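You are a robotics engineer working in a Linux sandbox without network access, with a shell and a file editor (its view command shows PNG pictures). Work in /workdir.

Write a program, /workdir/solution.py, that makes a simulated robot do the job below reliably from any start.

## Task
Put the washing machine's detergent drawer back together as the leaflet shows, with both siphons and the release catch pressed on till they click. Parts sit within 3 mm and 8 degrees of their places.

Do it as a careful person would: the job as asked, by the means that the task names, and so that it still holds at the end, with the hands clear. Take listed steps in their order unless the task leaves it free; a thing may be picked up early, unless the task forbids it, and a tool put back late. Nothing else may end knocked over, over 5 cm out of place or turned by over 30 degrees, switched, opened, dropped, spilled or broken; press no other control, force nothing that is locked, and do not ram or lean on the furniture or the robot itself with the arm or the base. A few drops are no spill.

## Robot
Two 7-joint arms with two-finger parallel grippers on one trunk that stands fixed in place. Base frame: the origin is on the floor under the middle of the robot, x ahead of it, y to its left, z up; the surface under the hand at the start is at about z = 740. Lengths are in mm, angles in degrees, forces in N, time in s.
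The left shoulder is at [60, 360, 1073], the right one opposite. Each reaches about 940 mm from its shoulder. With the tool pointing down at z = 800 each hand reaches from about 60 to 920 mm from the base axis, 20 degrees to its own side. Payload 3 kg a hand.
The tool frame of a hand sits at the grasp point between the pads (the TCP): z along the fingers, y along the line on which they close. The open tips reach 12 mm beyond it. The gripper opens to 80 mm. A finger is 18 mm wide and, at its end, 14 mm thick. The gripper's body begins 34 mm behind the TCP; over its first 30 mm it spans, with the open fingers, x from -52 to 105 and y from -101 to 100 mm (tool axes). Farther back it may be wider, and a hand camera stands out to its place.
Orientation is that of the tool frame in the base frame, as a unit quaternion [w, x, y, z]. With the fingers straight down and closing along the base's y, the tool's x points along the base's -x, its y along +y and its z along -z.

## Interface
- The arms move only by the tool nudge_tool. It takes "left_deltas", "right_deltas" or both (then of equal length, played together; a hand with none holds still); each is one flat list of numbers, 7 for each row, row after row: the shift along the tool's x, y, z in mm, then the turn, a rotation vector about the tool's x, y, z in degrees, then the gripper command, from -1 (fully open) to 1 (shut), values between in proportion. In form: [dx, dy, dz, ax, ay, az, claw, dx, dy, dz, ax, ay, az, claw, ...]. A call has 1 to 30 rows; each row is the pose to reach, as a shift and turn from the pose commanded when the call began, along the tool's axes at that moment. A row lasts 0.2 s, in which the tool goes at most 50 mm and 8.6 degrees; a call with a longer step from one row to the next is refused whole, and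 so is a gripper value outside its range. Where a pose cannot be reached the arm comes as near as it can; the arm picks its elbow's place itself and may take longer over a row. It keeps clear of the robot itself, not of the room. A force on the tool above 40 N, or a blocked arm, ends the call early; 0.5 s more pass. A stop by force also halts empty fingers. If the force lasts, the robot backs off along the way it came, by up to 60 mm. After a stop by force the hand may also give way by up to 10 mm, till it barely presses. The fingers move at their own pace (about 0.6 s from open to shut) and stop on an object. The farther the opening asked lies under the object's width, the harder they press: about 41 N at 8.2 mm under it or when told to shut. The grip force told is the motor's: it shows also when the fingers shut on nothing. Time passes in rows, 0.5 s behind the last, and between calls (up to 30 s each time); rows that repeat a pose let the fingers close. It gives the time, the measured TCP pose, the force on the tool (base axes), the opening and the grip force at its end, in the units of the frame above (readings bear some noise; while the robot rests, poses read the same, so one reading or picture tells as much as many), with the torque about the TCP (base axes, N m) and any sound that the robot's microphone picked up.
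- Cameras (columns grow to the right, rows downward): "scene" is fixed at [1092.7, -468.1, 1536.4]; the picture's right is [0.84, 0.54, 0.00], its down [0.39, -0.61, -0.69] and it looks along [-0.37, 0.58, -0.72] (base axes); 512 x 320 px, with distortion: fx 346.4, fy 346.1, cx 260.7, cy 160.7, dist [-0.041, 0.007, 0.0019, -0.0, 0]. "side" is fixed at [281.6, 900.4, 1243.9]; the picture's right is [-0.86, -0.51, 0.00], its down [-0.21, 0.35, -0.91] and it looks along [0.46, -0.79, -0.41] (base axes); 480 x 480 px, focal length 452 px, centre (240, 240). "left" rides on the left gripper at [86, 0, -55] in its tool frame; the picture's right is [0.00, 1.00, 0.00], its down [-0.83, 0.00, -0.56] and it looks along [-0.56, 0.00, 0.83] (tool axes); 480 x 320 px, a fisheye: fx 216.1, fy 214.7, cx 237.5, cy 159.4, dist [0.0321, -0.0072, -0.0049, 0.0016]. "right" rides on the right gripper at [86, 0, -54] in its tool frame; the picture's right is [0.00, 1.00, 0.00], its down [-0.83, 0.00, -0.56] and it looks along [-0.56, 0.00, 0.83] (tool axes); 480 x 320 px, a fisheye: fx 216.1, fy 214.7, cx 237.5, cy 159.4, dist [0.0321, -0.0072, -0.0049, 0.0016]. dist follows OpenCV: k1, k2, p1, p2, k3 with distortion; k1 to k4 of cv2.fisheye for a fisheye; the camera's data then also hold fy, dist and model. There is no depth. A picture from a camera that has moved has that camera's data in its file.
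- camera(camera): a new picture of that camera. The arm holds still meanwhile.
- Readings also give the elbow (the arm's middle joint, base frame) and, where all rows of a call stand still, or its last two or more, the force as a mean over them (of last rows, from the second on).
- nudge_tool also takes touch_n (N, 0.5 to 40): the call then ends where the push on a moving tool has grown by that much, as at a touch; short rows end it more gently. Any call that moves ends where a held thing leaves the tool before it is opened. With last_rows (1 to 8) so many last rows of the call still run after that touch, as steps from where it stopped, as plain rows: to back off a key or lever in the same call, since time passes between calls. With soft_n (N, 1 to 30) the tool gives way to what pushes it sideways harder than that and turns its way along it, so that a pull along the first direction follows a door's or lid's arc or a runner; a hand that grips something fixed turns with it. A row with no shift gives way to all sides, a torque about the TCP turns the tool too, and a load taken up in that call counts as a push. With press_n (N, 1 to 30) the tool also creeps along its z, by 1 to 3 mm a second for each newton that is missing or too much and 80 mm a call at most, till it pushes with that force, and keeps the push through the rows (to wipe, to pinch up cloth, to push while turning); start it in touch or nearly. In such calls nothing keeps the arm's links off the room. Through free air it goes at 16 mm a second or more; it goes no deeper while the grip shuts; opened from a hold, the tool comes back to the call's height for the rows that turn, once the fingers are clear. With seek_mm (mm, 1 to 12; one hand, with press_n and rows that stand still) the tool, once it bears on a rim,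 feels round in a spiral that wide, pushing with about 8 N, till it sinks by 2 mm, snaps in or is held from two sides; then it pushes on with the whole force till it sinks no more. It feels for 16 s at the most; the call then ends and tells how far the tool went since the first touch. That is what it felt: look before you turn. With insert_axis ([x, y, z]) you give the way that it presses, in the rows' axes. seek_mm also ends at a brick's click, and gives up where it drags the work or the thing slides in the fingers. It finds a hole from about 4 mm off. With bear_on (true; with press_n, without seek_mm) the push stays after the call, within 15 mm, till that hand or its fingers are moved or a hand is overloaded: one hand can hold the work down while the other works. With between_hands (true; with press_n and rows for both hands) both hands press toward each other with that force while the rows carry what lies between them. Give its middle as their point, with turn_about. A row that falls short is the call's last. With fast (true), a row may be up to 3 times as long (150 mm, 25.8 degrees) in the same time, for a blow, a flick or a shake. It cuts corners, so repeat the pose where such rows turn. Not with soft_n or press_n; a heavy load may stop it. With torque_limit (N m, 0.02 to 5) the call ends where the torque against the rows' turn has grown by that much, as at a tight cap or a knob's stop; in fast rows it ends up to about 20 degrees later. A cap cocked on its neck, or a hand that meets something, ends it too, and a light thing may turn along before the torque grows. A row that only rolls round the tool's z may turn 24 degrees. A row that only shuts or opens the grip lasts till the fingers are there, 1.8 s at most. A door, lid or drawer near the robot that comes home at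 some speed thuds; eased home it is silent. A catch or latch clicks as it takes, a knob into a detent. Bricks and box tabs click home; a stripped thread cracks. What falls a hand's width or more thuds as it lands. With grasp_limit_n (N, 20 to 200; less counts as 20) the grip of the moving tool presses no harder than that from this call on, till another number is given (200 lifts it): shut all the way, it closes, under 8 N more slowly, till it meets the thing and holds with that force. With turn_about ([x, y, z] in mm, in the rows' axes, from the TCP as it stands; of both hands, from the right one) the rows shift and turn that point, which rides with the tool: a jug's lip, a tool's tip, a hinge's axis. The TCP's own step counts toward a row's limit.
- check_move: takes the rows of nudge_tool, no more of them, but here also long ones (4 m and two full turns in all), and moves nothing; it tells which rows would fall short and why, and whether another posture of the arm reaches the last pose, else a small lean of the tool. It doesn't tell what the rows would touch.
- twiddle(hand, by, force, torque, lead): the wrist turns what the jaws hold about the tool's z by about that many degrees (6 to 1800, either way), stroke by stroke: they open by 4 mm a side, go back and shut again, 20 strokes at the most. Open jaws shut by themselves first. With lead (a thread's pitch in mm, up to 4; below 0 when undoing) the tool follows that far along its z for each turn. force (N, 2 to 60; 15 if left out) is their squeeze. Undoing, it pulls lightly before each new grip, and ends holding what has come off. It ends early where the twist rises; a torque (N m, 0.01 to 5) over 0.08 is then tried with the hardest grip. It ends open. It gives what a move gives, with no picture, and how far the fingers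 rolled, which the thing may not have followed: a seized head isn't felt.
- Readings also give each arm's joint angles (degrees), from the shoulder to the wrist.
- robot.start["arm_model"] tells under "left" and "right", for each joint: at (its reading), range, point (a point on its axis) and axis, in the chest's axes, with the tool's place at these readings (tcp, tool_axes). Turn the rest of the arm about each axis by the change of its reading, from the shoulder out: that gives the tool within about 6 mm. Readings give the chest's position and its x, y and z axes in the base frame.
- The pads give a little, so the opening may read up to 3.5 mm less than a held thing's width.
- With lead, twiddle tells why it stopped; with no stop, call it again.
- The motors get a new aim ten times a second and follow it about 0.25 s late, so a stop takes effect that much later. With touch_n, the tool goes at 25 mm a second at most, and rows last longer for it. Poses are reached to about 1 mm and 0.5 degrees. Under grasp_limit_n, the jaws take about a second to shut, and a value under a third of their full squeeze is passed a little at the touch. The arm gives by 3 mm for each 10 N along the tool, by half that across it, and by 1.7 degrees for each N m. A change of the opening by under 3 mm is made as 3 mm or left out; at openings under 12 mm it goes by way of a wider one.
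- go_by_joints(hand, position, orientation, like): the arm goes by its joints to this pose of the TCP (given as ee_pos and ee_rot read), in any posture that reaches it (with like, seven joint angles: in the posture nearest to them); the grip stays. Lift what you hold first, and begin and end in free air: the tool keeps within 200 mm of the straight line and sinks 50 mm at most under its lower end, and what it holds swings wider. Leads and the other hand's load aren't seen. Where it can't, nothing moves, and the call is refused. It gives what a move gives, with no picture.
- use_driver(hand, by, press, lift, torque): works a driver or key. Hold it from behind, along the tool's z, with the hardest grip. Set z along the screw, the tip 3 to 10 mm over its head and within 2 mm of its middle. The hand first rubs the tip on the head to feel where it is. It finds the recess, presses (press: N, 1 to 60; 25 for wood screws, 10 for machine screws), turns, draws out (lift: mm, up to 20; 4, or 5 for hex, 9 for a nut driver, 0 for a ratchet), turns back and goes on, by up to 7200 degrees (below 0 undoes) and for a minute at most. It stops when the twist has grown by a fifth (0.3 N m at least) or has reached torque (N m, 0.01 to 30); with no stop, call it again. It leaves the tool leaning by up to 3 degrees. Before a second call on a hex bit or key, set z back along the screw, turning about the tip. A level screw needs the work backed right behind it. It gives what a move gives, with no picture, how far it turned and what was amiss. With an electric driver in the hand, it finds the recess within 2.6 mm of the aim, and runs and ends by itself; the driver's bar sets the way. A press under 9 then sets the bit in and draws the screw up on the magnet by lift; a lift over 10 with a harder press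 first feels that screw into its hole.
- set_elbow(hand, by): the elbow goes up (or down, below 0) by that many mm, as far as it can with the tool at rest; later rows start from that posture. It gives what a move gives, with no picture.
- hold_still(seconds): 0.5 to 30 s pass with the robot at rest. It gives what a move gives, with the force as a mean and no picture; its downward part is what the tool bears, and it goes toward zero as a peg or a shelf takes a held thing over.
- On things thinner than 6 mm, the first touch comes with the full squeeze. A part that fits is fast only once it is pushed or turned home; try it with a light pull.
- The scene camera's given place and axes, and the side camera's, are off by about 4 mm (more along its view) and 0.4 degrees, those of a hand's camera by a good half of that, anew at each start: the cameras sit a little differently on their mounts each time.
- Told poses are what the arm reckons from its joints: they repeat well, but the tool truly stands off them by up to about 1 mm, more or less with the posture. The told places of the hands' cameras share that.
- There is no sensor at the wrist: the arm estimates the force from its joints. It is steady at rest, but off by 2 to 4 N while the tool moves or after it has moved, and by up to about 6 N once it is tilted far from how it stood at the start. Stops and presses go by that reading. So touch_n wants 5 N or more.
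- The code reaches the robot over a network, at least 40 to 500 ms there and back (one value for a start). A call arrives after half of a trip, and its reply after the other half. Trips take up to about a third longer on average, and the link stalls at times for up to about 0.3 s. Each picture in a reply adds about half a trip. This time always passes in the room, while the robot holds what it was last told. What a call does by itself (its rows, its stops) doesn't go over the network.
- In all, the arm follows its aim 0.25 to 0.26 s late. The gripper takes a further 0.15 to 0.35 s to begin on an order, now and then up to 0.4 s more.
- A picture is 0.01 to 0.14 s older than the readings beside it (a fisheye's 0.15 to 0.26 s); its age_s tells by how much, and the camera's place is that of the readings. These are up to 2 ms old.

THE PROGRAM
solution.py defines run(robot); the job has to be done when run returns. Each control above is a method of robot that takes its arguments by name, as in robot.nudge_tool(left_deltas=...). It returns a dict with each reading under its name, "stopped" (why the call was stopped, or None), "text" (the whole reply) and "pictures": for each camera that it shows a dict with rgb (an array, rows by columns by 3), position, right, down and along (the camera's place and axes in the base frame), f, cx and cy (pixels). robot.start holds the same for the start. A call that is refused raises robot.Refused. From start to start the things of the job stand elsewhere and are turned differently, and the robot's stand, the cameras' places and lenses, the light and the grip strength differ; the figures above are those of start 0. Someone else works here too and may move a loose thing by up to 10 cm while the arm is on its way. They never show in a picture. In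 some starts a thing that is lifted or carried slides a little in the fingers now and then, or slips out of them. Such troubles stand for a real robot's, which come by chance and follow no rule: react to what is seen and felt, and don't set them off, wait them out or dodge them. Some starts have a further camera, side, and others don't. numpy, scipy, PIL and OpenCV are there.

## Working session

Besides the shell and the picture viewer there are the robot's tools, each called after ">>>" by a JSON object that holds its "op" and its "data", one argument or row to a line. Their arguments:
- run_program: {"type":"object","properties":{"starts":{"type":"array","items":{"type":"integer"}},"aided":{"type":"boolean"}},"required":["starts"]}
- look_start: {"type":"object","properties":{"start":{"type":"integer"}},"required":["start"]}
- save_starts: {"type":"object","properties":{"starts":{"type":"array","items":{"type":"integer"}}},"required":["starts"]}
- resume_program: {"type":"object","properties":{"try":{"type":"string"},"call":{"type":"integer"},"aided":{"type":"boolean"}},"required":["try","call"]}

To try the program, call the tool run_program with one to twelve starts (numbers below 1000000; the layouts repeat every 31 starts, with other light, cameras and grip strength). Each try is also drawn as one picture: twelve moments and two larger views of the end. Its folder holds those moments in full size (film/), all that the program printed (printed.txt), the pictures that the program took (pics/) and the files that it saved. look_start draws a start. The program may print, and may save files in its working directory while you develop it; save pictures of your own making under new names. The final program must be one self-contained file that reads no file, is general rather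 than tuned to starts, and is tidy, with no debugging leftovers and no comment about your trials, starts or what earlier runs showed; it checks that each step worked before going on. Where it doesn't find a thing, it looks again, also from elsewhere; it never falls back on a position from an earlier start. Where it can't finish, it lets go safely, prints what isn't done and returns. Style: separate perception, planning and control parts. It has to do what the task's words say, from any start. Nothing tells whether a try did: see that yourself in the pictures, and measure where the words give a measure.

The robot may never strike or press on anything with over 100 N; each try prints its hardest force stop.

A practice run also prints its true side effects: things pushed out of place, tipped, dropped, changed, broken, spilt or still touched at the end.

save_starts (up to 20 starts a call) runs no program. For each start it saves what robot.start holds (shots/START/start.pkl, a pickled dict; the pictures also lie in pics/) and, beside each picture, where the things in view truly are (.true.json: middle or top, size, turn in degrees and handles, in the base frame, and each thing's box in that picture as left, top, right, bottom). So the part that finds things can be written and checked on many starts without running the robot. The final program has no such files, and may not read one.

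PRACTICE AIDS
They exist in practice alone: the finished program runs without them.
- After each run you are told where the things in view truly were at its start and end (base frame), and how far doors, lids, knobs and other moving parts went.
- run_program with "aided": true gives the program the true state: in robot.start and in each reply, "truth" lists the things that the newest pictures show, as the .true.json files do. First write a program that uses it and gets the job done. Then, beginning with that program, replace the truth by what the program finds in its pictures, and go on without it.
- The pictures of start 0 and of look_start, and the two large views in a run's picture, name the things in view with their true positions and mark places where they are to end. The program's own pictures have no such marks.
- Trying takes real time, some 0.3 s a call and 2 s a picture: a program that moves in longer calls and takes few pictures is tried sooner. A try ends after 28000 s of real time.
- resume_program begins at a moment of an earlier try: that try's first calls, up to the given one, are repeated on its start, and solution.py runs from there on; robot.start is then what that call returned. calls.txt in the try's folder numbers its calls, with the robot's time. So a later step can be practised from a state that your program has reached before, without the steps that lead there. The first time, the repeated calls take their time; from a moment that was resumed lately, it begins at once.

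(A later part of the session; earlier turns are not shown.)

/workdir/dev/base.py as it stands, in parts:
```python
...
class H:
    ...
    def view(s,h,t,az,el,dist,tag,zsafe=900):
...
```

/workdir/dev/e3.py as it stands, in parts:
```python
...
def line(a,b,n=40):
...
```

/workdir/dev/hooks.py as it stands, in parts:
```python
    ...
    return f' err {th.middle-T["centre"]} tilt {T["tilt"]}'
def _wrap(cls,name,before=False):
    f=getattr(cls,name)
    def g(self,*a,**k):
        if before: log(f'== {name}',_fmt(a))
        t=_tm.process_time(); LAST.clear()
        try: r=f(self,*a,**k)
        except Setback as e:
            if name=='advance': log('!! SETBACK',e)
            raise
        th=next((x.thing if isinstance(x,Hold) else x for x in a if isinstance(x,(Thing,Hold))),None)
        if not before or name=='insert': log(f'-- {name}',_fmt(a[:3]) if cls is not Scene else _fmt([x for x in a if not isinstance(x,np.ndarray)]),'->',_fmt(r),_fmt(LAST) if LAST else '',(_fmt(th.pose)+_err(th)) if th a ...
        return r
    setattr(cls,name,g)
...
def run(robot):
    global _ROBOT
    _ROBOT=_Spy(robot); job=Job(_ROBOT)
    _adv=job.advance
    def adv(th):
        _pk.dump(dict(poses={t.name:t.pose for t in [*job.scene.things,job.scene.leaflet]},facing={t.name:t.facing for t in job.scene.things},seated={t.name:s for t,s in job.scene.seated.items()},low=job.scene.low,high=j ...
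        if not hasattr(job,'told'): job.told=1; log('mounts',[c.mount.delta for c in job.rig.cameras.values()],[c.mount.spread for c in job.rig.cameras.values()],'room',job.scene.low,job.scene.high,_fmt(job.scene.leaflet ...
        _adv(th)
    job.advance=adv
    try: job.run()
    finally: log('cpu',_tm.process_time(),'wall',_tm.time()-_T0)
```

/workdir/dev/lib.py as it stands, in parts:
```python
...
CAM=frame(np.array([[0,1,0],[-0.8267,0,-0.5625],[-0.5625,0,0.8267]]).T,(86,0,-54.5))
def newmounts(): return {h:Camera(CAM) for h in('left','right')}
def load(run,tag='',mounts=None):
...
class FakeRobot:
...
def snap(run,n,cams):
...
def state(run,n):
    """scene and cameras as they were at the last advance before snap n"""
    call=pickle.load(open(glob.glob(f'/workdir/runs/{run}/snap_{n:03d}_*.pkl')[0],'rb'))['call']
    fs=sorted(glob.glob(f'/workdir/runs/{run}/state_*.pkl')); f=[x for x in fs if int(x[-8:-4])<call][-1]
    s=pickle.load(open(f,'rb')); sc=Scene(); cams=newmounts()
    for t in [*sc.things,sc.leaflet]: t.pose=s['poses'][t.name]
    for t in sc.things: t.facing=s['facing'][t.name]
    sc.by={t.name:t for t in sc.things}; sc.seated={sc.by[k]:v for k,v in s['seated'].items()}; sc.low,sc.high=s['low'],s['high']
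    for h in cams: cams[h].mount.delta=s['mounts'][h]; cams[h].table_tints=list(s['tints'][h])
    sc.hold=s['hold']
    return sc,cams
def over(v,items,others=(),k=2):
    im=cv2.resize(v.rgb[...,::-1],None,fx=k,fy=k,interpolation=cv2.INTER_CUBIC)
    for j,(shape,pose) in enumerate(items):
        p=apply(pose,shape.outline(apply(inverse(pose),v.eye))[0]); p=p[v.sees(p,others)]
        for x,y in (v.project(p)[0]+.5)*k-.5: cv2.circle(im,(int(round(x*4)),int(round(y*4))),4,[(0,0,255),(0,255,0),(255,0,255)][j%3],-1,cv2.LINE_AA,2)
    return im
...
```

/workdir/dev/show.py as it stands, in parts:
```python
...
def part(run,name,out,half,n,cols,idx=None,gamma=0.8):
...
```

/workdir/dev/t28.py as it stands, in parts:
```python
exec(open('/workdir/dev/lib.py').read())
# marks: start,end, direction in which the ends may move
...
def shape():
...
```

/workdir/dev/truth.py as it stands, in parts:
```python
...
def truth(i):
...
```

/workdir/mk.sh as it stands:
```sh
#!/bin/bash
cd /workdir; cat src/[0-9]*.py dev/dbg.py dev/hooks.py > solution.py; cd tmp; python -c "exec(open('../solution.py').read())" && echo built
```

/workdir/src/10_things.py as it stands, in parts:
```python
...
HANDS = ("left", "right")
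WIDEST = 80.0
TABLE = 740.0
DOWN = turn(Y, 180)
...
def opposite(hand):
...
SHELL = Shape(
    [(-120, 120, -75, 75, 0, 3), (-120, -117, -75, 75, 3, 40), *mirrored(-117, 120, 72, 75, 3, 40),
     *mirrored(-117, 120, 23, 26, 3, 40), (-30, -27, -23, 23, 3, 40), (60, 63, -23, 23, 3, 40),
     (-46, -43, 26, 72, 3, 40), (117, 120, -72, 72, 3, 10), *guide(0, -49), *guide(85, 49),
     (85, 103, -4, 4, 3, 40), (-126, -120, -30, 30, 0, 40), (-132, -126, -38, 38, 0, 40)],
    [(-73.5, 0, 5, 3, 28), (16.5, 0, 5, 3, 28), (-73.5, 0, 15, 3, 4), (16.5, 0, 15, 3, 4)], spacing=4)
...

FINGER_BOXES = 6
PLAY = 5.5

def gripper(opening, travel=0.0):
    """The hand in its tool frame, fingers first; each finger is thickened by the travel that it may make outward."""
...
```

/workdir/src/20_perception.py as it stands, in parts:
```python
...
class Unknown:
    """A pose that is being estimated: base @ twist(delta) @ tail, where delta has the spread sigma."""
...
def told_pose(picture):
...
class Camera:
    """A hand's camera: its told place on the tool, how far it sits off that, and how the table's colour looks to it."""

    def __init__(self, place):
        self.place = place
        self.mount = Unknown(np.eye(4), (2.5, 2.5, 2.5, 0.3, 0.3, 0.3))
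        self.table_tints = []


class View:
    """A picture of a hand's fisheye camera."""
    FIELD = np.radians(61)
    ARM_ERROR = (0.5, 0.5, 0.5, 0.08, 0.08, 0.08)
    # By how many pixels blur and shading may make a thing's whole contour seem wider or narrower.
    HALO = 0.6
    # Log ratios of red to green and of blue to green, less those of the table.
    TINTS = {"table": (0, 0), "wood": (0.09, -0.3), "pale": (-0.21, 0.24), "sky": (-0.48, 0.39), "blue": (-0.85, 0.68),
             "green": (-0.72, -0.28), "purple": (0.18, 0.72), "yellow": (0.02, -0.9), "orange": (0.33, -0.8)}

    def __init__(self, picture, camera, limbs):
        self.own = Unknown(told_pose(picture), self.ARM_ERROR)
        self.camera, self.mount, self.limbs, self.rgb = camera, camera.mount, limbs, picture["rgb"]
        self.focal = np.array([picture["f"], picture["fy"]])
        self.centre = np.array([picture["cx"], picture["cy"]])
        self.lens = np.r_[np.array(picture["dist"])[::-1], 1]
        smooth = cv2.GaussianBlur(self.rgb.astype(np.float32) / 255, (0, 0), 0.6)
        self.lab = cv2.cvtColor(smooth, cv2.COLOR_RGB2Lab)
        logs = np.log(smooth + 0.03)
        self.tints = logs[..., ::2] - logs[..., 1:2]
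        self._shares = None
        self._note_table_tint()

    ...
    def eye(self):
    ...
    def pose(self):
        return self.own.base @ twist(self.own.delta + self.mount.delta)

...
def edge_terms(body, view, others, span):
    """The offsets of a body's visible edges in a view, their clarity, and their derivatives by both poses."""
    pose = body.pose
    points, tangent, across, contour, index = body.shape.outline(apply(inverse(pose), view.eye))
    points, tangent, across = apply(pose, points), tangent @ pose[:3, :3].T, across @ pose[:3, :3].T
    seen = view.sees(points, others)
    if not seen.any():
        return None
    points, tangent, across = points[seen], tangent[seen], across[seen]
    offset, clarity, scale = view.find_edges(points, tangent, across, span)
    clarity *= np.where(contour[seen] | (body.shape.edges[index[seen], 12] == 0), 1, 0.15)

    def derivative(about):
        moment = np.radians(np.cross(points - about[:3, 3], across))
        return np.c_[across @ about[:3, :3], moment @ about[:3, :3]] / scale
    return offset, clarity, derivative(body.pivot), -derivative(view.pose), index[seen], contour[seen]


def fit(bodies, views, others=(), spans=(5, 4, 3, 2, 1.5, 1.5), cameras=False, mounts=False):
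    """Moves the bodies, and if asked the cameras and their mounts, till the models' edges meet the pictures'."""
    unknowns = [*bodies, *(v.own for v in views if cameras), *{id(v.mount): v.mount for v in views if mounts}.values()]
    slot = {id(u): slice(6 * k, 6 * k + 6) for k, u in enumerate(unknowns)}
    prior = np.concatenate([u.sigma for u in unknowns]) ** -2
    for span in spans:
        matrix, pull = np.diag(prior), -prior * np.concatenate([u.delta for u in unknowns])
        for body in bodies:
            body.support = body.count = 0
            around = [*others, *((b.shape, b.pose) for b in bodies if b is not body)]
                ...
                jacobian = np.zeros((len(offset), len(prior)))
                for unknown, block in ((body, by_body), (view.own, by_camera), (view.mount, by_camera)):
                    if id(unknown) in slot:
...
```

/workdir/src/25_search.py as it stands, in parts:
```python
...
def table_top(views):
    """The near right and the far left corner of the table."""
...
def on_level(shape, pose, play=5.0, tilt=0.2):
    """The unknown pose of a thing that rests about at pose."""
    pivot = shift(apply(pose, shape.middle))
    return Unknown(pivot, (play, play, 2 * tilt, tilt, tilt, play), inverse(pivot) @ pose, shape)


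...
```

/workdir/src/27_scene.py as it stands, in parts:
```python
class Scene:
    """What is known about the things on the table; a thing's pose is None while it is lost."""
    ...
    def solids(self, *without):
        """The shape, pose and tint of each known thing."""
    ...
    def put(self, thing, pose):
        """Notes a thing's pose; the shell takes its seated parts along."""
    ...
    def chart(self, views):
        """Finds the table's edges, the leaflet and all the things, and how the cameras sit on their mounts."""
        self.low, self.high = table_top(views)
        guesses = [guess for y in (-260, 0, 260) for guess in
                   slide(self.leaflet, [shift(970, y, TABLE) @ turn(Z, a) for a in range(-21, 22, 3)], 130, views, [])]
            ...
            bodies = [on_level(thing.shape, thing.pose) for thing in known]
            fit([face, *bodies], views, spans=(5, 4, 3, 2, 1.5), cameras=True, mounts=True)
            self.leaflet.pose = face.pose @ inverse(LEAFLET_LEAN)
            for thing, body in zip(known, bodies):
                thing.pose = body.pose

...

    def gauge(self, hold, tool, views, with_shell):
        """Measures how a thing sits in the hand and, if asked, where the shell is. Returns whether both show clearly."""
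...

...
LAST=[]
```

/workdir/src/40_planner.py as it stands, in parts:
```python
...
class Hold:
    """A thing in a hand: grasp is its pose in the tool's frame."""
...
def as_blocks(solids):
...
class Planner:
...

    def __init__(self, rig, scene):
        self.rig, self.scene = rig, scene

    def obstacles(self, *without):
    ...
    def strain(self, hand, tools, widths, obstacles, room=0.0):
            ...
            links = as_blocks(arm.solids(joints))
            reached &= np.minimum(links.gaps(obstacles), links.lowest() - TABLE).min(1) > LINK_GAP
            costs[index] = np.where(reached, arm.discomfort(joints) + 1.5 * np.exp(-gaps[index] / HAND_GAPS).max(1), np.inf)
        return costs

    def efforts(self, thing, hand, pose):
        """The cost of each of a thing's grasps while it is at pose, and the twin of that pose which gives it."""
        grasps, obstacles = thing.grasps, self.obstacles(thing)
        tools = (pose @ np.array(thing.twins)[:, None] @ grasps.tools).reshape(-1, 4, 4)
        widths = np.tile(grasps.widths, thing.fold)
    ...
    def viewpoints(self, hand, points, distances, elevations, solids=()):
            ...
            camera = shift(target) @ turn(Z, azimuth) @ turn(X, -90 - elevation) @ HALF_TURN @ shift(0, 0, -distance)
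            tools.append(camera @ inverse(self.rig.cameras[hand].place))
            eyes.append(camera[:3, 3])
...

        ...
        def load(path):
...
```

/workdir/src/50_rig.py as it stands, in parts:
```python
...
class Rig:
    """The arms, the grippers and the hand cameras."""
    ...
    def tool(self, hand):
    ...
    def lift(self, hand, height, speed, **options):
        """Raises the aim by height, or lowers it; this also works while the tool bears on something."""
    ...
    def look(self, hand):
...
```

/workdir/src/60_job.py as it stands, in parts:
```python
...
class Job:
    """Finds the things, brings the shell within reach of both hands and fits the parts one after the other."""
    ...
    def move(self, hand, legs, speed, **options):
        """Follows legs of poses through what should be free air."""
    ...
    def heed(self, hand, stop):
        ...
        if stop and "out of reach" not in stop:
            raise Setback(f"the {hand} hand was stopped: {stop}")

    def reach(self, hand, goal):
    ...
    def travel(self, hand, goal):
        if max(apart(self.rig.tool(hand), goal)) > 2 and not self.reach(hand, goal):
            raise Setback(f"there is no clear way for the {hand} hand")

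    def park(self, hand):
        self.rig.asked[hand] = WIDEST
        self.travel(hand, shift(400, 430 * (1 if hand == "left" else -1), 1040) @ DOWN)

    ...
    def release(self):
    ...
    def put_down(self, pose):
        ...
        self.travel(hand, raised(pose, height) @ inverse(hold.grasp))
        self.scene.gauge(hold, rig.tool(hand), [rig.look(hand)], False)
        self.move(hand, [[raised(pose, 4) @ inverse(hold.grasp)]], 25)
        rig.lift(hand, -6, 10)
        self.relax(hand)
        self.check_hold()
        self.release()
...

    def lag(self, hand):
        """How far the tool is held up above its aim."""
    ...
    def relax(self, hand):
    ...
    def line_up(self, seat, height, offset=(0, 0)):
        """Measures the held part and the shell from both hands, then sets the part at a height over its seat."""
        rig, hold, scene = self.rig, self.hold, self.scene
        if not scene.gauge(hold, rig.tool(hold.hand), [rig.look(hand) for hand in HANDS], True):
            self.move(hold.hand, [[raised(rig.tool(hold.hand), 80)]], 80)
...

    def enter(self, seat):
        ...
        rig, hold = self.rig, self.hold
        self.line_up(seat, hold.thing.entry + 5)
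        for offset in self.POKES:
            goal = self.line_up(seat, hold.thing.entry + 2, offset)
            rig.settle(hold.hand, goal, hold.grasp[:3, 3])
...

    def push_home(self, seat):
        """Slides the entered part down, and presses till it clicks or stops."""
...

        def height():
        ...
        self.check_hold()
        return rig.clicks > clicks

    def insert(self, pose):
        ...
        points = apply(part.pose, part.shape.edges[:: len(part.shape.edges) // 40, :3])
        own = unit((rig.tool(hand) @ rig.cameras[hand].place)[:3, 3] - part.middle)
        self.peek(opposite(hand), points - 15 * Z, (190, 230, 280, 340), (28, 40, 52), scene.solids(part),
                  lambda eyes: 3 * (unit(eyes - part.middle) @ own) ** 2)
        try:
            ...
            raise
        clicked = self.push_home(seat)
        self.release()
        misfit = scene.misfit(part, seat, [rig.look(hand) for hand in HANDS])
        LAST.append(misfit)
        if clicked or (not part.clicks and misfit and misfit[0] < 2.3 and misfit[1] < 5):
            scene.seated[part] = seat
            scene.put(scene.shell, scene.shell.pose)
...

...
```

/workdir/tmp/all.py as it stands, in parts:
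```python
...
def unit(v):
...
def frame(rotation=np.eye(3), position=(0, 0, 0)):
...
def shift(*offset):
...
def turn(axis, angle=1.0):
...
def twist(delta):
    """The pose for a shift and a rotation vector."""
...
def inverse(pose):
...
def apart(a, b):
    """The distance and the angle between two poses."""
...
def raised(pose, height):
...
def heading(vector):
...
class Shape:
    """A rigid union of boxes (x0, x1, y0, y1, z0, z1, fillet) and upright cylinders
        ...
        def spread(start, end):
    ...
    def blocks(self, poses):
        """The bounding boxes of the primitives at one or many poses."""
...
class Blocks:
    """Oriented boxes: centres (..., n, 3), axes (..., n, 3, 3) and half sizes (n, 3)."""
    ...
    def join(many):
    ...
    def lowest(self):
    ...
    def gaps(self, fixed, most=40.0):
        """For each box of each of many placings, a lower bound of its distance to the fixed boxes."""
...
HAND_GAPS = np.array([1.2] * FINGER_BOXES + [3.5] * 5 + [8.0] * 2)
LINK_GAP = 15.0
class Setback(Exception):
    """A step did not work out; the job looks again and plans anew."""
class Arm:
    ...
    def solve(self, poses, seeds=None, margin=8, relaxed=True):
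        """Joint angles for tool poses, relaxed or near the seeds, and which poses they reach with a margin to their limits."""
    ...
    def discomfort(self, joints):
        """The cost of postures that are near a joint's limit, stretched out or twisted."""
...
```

```bash
cd /workdir && python - <<'E'
import re
def sub(f,a,b,n=1):
    s=open(f).read(); assert s.count(a)>=1,(f,a); assert n==0 or s.count(a)==n,(f,a,s.count(a)); open(f,'w').write(s.replace(a,b))
T='src/10_things.py'; P='src/20_perception.py'; S='src/25_search.py'; C='src/27_scene.py'; L='src/40_planner.py'; R='src/50_rig.py'; J='src/60_job.py'
sub(T,'''FINGER_BOXES = 6
''','''# The edges of a fully open finger and of the gripper's body that the hand's own camera shows, in the tool's frame.
FINGER_EDGES = np.array([((7.8, 49.7, -3.6), (7.8, 49.7, 9.4)), ((7.8, 54.9, -3.6), (7.8, 54.9, 9.4)),
                         ((7.8, 42, 10.1), (7.8, 54, 10.1)), ((7.8, 56.9, -6.15), (7.8, 66, -19.65)),
                         ((7.8, 49.25, -6.65), (7.8, 57.8, -19.65)), ((7.8, 67.2, -22.6), (7.8, 67.2, -30.6)),
                         ((5.8, 48.7, -5.05), (-9.2, 48.7, -5.05)), ((19.8, 1, -36), (19.8, 60, -36))])
OPEN_FINGERS = Shape([(0, 1, 0, 1, -100, -99)], spacing=1.5,
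                     marks=[(*ends, unit(X - Z)) for side in (1, -1) for ends in FINGER_EDGES * (1, side, 1)])
FINGER_BOXES = 6
''')
sub(P,'''    """A hand's camera: its told place on the tool, how far it sits off that, and how the table's colour looks to it."""

    def __init__(self, place):
        self.place = place
        self.mount = Unknown(np.eye(4), (2.5, 2.5, 2.5, 0.3, 0.3, 0.3))
        self.table_tints = []
''','''    """A hand's camera: its told and its estimated place on the tool, and how the table's colour looks to it."""

    def __init__(self, told):
        self.told = told
        self.mount = Unknown(np.eye(4), (3, 3, 3, 0.3, 0.3, 0.3), told)
        self.table_tints = []

    def calibrate(self, views):
        """Finds the camera's place from the open fingers, which alone stay sharp in the mean of its views."""
        mean = np.mean([view.rgb for view in views], 0).astype(np.uint8)
        blend, starts = View({**views[0].picture, "rgb": mean}, Camera(self.told), []), []
        for offset in itertools.product(range(-4, 5, 2), range(-4, 5, 2), range(-8, 9, 4)):
            starts.append(Unknown(blend.own.base, self.mount.sigma, shape=OPEN_FINGERS))
            starts[-1].delta[:3] = self.told[:3, :3] @ offset
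            fit(starts[-1:], [blend], spans=(5, 3, 2, 1.5))
        fingers = max(starts, key=lambda start: start.quality)
        LAST.append((fingers.quality, fingers.delta.round(2)))
        if fingers.quality > 0.45:
            self.mount = Unknown(inverse(twist(fingers.delta)), (0.1, 0.1, 0.1, 0.12, 0.2, 0.2), self.told)
''')
sub(P,'ARM_ERROR = (0.5, 0.5, 0.5, 0.08, 0.08, 0.08)','ARM_ERROR = (1, 1, 1, 0.1, 0.1, 0.1)')
sub(P,'''        self.own = Unknown(told_pose(picture), self.ARM_ERROR)
        self.camera, self.mount, self.limbs, self.rgb = camera, camera.mount, limbs, picture["rgb"]
''','''        self.own = Unknown(told_pose(picture) @ inverse(camera.told), self.ARM_ERROR)
        self.picture, self.camera, self.limbs, self.rgb = picture, camera, limbs, picture["rgb"]
''')
sub(P,'return self.own.base @ twist(self.own.delta + self.mount.delta)','return self.own.pose @ self.camera.mount.pose')
sub(P,'-derivative(view.pose), index','-derivative(view.own.pivot), index')
sub(P,'''def fit(bodies, views, others=(), spans=(5, 4, 3, 2, 1.5, 1.5), cameras=False, mounts=False):
    """Moves the bodies, and if asked the cameras and their mounts, till the models' edges meet the pictures'."""
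    unknowns = [*bodies, *(v.own for v in views if cameras), *{id(v.mount): v.mount for v in views if mounts}.values()]
''','''def fit(bodies, views, others=(), spans=(5, 4, 3, 2, 1.5, 1.5), cameras=()):
    """Moves the bodies, and the given unknowns of the views' cameras, till the models' edges meet the pictures'."""
    unknowns = [*bodies, *cameras]
''')
sub(P,'(view.mount, by_camera)','(view.camera.mount, by_camera)')
sub(S,'''    return Unknown(pivot, (play, play, 2 * tilt, tilt, tilt, play), inverse(pivot) @ pose, shape)
''','''    return Unknown(pivot, (play, play, max(0.8, 2 * tilt), tilt, tilt, play), inverse(pivot) @ pose, shape)


def upright(pose):
    """The nearest pose that stands level on the table."""
    return shift(*pose[:2, 3], TABLE) @ turn(Z, heading(pose[:3, 0]))
''')
sub(C,'''        self.low, self.high = table_top(views)
''','''        cameras = list(dict.fromkeys(view.camera for view in views))
        for camera in cameras:
            camera.calibrate([view for view in views if view.camera is camera])
        self.low, self.high = table_top(views)
''')
sub(C,'''            fit([face, *bodies], views, spans=(5, 4, 3, 2, 1.5), cameras=True, mounts=True)
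''','''            fit([face, *bodies], views, spans=(5, 4, 3, 2, 1.5),
                cameras=[*(view.own for view in views), *(camera.mount for camera in cameras)])
''')
s=open(C).read(); a=s.index('    def gauge'); b=s.index('LAST=[]')
s=s[:a]+'''    def gauge(self, hold, tool, views):
        """Measures how a thing sits in the hand from its own camera's view and, given a second view, where the shell is.

        Returns whether they show clearly."""
        thing, with_shell = hold.thing, len(views) > 1
        others = self.solids(thing, *([self.shell] if with_shell else []))
        bodies = [on_level(SHELL, upright(self.shell.pose))] if with_shell else []
        cameras = [view.own for view in views[1:]]
        if with_shell:
            fit(bodies, views, [*others, (thing.shape, tool @ hold.grasp)], spans=(8, 6, 4))
            fit(bodies, views, [*others, (thing.shape, tool @ hold.grasp)], spans=(4, 3, 2), cameras=cameras)
        around = [*others, *((body.shape, body.pose) for body in bodies)]

        def attempt(side, drop, play):
            slid = inverse(tool) @ shift(side * np.cross(Z, tool[:3, 1]) - drop * Z) @ tool
            body = Unknown(tool, (play, 0.3, play, 0.5, play + 0.5, 0.5), slid @ hold.grasp, thing.shape)
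            fit([body], views, around, spans=(3 + play / 2, 3, 2, 1.5))
            return body
        held = attempt(0, 0, 1)
        slides = [attempt(side, drop, 4) for side in ((0,) if held.quality > 0.45 else (0, -5, 5)) for drop in range(-3, 16, 3)]
        slid = max(slides, key=lambda body: body.quality)
        LAST.append((held.quality, slid.quality))
        bodies.insert(0, slid if slid.quality > held.quality + 0.06 else held)
        fit(bodies, views, others, spans=(2, 1.5, 1.5, 1.2), cameras=cameras)
        LAST.append([(round(b.quality, 2), b.count, b.delta.round(1), b.spread.round(1)) for b in bodies] + [c.delta.round(1) for c in cameras])
        if min(body.quality for body in bodies) < 0.25:
            return False
        hold.grasp, thing.pose = inverse(tool) @ bodies[0].pose, bodies[0].pose
        if with_shell:
            self.put(self.shell, bodies[1].pose)
        return True

    def misfit(self, part, seat, views):
        """How far a released part is from its seat, in mm and degrees; None if the views don't show it near there."""
        shell, others = on_level(SHELL, upright(self.shell.pose)), self.solids(part, self.shell)
        cameras = [view.own for view in views[1:]]
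        fit([shell], views, [*others, (part.shape, self.shell.pose @ seat)], spans=(6, 4, 3, 2), cameras=cameras)
        starts = [on_level(part.shape, raised(shell.pose @ seat, height), 1, 1) for height in np.arange(0, part.entry + 3, 3.5)]
        for start in starts:
            fit([start], views, [*others, (SHELL, shell.pose)], spans=(3, 2, 1.5))
        body = max(starts, key=lambda start: start.quality + 0.06 * (start is starts[0]))
        fit([body, shell], views, others, spans=(2, 1.5, 1.5), cameras=cameras)
        LAST.append([round(b.quality, 2) for b in starts])
        LAST.append([(round(b.quality, 2), b.count, b.delta.round(1), b.spread.round(1)) for b in (body, shell)])
        if min(body.quality, shell.quality) < 0.25:
            return None
        self.put(self.shell, shell.pose)
        part.pose = body.pose
        return apart(shell.pose @ seat @ shift(part.shape.middle), body.pose @ shift(part.shape.middle))


'''+s[b:]
open(C,'w').write(s)
sub(L,'''    def __init__(self, rig, scene):
        self.rig, self.scene = rig, scene
''','''    PARKING = {"left": shift(400, 430, 1040) @ DOWN, "right": shift(400, -430, 1040) @ DOWN}

    def __init__(self, rig, scene):
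        self.rig, self.scene = rig, scene
        self.parked = {hand: as_blocks([(gripper(WIDEST), pose), *rig.arms[hand].solids(rig.arms[hand].solve(pose[None])[0][0])])
                       for hand, pose in self.PARKING.items()}
        self.shunned = {hand: [] for hand in HANDS}
''')
sub(L,'''250])

    PARKING''','''250])
    PARKING''')
sub(L,'''            reached &= np.minimum(links.gaps(obstacles), links.lowest() - TABLE).min(1) > LINK_GAP
            costs[index] = np.where(reached, arm.discomfort(joints) + 1.5 * np.exp(-gaps[index] / HAND_GAPS).max(1), np.inf)
        return costs
''','''            reached &= np.minimum(links.gaps(obstacles), links.lowest() - TABLE).min(1) > LINK_GAP
            reached &= Blocks.join([links, gripper(WIDEST).blocks(tools[index])]).gaps(self.parked[opposite(hand)]).min(1) > 35
            costs[index] = np.where(reached, arm.discomfort(joints) + 1.5 * np.exp(-gaps[index] / HAND_GAPS).max(1), np.inf)
        for pose in self.shunned[hand]:
            near = np.linalg.norm(tools[:, :2, 3] - pose[:2, 3], axis=1) < 30
            costs += 6 * (near & (np.linalg.norm(tools[:, :3, :3] - pose[:3, :3], axis=(1, 2)) < 0.6))
        return costs
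''')
sub(L,'self.rig.cameras[hand].place','self.rig.cameras[hand].told')
sub(J,'''            raise Setback(f"there is no clear way for the {hand} hand")
''','''            self.planner.shunned[hand].append(goal)
            raise Setback(f"there is no clear way for the {hand} hand")
''')
sub(J,'''            raise Setback(f"the {hand} hand was stopped: {stop}")
''','''            self.planner.shunned[hand].append(self.rig.tool(hand))
            raise Setback(f"the {hand} hand was stopped: {stop}")
''')
sub(J,'shift(400, 430 * (1 if hand == "left" else -1), 1040) @ DOWN','Planner.PARKING[hand]')
sub(J,'''        self.scene.gauge(hold, rig.tool(hand), [rig.look(hand)], False)
        self.move(hand, [[raised(pose, 4) @ inverse(hold.grasp)]], 25)
        rig.lift(hand, -6, 10)
        self.relax(hand)
''','''        self.scene.gauge(hold, rig.tool(hand), [rig.look(hand)])
        self.move(hand, [[raised(pose, 4) @ inverse(hold.grasp)]], 25)
        stop = rig.lift(hand, -6, 10)
        for _ in range(6):
            if stop or self.lag(hand) > 2.5:
                break
            stop = rig.lift(hand, -2.5, 12)
        self.relax(hand)
''')
sub(J,'''        if not scene.gauge(hold, rig.tool(hold.hand), [rig.look(hand) for hand in HANDS], True):''','''        if not scene.gauge(hold, rig.tool(hold.hand), [rig.look(hold.hand), rig.look(opposite(hold.hand))]):''')
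sub(J,'''        self.line_up(seat, hold.thing.entry + 5)
        for offset in self.POKES:
            goal = self.line_up(seat, hold.thing.entry + 2, offset)''','''        self.line_up(seat, hold.thing.entry + 6)
        for offset in self.POKES:
            goal = self.line_up(seat, hold.thing.entry + 2.5, offset)''')
sub(J,'''        own = unit((rig.tool(hand) @ rig.cameras[hand].place)[:3, 3] - part.middle)
''','''        own = unit((rig.tool(hand) @ rig.cameras[hand].told)[:3, 3] - part.middle)
''')
sub(J,'''lambda eyes: 3 * (unit(eyes - part.middle) @ own) ** 2)''','''lambda eyes: 5 * (unit((eyes - part.middle)[:, :2]) @ unit(own[:2])) ** 2)''')
sub(J,'''        return rig.clicks > clicks
''','''        LAST.append(height())
        return rig.clicks > clicks if hold.thing.clicks else height() < 2
''')
sub(J,'''        clicked = self.push_home(seat)
        self.release()
        misfit = scene.misfit(part, seat, [rig.look(hand) for hand in HANDS])
        LAST.append(misfit)
        if clicked or (not part.clicks and misfit and misfit[0] < 2.3 and misfit[1] < 5):
''','''        felt = self.push_home(seat)
        self.release()
        misfit = scene.misfit(part, seat, [rig.look(hand), rig.look(opposite(hand))])
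        seen = misfit and misfit[0] < (4 if felt else 2) and misfit[1] < 6
        if felt if part.clicks else seen:
''')
# dev
H='dev/hooks.py'
sub(H,"mounts={h:c.mount.delta for h,c in job.rig.cameras.items()}","mounts={h:dict(c.mount.__dict__) for h,c in job.rig.cameras.items()}")
s=open(H).read()
s=s.replace("        t=_tm.process_time(); LAST.clear()\n","""        t=_tm.process_time(); LAST.clear()
        if cls is Scene and name!='chart':
            def enc(x): return ('T',x.name) if isinstance(x,Thing) else ('H',x.hand,x.thing.name,x.grasp,x.width) if isinstance(x,Hold) else ('V',x.n,[(gripper,l[1]) and l[1] for l in x.limbs]) if isinstance(x,View) else ('L',[enc(y) for y in x]) if isinstance(x,list) else ('X',x)
            _pk.dump(dict(name=name,args=[enc(x) for x in a],state=_state(_JOB)),open(f'call_{_N[0]-1:03d}_{name}_{_C[0]:03d}.pkl','wb')); _C[0]+=1
""")
a=s.index("        _pk.dump(dict(poses="); b=s.index("\n",a); line=s[a:b]
body=line[line.index("dict(poses"):line.index(",open(")]
s=s[:a]+"        _pk.dump(_state(job),open(f'state_{_ROBOT.n:04d}.pkl','wb'))"+s[b:]
s=s.replace("def _wrap(","_C=[0]\ndef _state(job): return "+body+"\ndef _wrap(")
s=s.replace("global _ROBOT\n","global _ROBOT,_JOB\n").replace("job=Job(_ROBOT)","job=_JOB=Job(_ROBOT)")
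s=s.replace("[c.mount.delta for c in job.rig.cameras.values()],[c.mount.spread for c in job.rig.cameras.values()]","[c.mount.base[:3,3] for c in job.rig.cameras.values()],[c.mount.delta for c in job.rig.cameras.values()]")
s=s.replace("if not before or name=='insert':","if not before or name=='push_home':")
open(H,'w').write(s)
D='dev/lib.py'
sub(D,"def newmounts(): return {h:Camera(CAM) for h in('left','right')}","def newmounts(): return {'left':Camera(frame(CAM[:3,:3],(84.96,-1.74,-55.76))),'right':Camera(frame(CAM[:3,:3],(85.43,-0.25,-53.68)))}")
s=open(D).read(); a=s.index("    s=pickle.load(open(f,'rb')); sc=Scene()"); b=s.index("def over(")
s=s[:a]+"""    return unstate(pickle.load(open(f,'rb')))
def unstate(s):
    sc=_SC; cams=newmounts()
    for t in [*sc.things,sc.leaflet]: t.pose=s['poses'][t.name]
    for t in sc.things: t.facing=s['facing'][t.name]
    sc.by={t.name:t for t in sc.things}; sc.seated={sc.by[k]:v for k,v in s['seated'].items()}; sc.low,sc.high=s['low'],s['high']
    for h in cams: cams[h].mount.__dict__.update(s['mounts'][h]); cams[h].told=cams[h].mount.tail; cams[h].table_tints=list(s['tints'][h])
    sc.hold=s['hold']
    return sc,cams
_SC=Scene()
def recall(f):
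    '''scene, method name and arguments of a recorded perception call'''
    c=pickle.load(open(f,'rb')); sc,cams=unstate(c['state']); run=f.split('/')[-2]; links=[l[2] for l in _ARM.links]
    def dec(x):
        if x[0]=='T': return sc.by[x[1]]
        if x[0]=='H': return Hold(x[1],sc.by[x[2]],x[3],x[4])
        if x[0]=='L': return [dec(y) for y in x[1]]
        if x[0]=='V':
            v=snap(run,x[1],cams); d=v.data; v.limbs=list(zip([gripper(d[v.hand+'_opening']),gripper(d[opposite(v.hand)+'_opening']),*links],x[2])); v.truth={t['name']:t for t in d.get('truth',[])}; return v
        return x[1]
    return sc,c['name'],[dec(x) for x in c['args']]
def calls(run,name='',n=None): return sorted(glob.glob(f'/workdir/runs/{run}/call_{"*" if n is None else "%03d"%n}_{name}*.pkl'))
_ARM=Rig(FakeRobot(0)).arms['left']
NAMES={'shell':'detergent drawer shell','blue siphon':'blue siphon','green siphon':'green siphon','cover':'siphon cover','release catch':'release catch','sieve':'fluff sieve','gate':'liquid gate','basket':'tab basket','front panel':'front panel','block':'slotted block'}
"""+s[b:]
open(D,'w').write(s)
E
./mk.sh && cat > dev/t10.py <<'E'
exec(open('/workdir/dev/lib.py').read())
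import time
for a in sys.argv[1:]:
    f=glob.glob(f'/workdir/runs/{a}/truth.pkl'); V=load(a)[:8 if a<'012' else 10]; T={**truth(int(a.split('start')[1])%31),**(pickle.load(open(f[0],'rb')) if f and '011' in a else {})}
    sc=Scene(); t0=time.time(); LAST.clear(); sc.chart(V); E=[]
    for th in sc.things:
        if th.pose is None: print('NONE',th.name)
        elif NAMES[th.name] in T: E.append(th.middle-T[NAMES[th.name]]['centre'])
    E=np.array(E); print(a,f'{time.time()-t0:.0f}s',[round(x[0],2) for x in LAST[:2]],'mean',E.mean(0),'max',np.abs(E).max(0),V[0].camera.mount.delta,V[-1].camera.mount.delta,np.std([v.own.delta for v in V],0))
E
(python dev/t10.py 013_start34 013_start36 013_start51 011_start31 011_start32 & python dev/t10.py 011_start33 011_start37 011_start39 011_start40 009_start19; wait)
```

```text
built
011_start33 10s [np.float64(0.83), np.float64(0.84)] mean [-1.47 -0.08 -0.24] max [2.37 0.8  1.01] [ 0.   -0.03  0.02 -0.06  0.08 -0.11] [-0.    0.03 -0.    0.07  0.14  0.02] [0.22 0.76 0.5  0.05 0.06 0.01]
011_start37 11s [np.float64(0.63), np.float64(0.75)] mean [-1.97 -0.69  0.57] max [3.37 2.06 2.12] [-0.   -0.05  0.02 -0.09  0.3  -0.06] [ 0.    0.05  0.02 -0.07  0.25 -0.13] [0.76 1.45 0.54 0.02 0.03 0.02]
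011_start39 10s [np.float64(0.79), np.float64(0.83)] mean [-2.42  0.05  0.32] max [3.68 1.19 1.02] [-0.   -0.02  0.01  0.04  0.06 -0.11] [ 0.    0.02  0.01 -0.01  0.2  -0.14] [0.45 0.62 0.47 0.04 0.07 0.03]
011_start40 10s [np.float64(0.79), np.float64(0.79)] mean [-2.1  -0.46 -0.26] max [3.29 1.13 1.54] [ 0.   -0.03  0.01 -0.05 -0.01 -0.11] [-0.    0.03  0.02  0.06 -0.01  0.06] [0.25 0.75 0.75 0.03 0.07 0.05]
009_start19 11s [np.float64(0.8), np.float64(0.81)] mean [-1.25 -0.42  0.24] max [2.46 1.65 0.85] [ 0.   -0.01  0.02 -0.04  0.25  0.05] [-0.    0.01  0.   -0.02  0.13  0.06] [0.27 0.38 0.41 0.03 0.05 0.02]
013_start34 11s [np.float64(0.75), np.float64(0.79)] mean [-0.97 -0.25  0.18] max [2.24 1.47 1.31] [-0.03 -0.03  0.01 -0.12  0.2  -0.11] [-0.01  0.04  0.02  0.02 -0.18 -0.  ] [0.64 1.07 0.43 0.05 0.05 0.05]
013_start36 12s [np.float64(0.74), np.float64(0.77)] mean [-1.14 -0.58 -0.08] max [2.16 1.04 0.91] [-0.01 -0.02  0.   -0.14  0.29 -0.06] [-0.    0.03  0.   -0.03 -0.03 -0.01] [0.29 0.71 0.49 0.04 0.06 0.04]
013_start51 12s [np.float64(0.75), np.float64(0.71)] mean [-0.99  0.26  0.19] max [2.02 2.32 0.98] [-0.01 -0.02  0.03 -0.19 -0.07 -0.04] [-0.02  0.03  0.02 -0.16  0.08 -0.06] [0.48 0.7  0.42 0.07 0.05 0.03]
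011_start31 10s [np.float64(0.78), np.float64(0.79)] mean [-1.56 -0.76 -0.06] max [3.26 2.25 1.08] [ 0.01 -0.03  0.03 -0.04  0.21  0.17] [-0.01  0.03 -0.01 -0.09  0.11  0.07] [0.56 0.71 0.83 0.05 0.03 0.04]
011_start32 10s [np.float64(0.81), np.float64(0.78)] mean [-1.92  0.11  0.45] max [2.91 1.3  2.83] [ 0.   -0.02  0.01 -0.03  0.09 -0.07] [-0.01  0.02  0.02  0.01  0.19 -0.15] [0.75 0.86 0.61 0.04 0.05 0.03]
```

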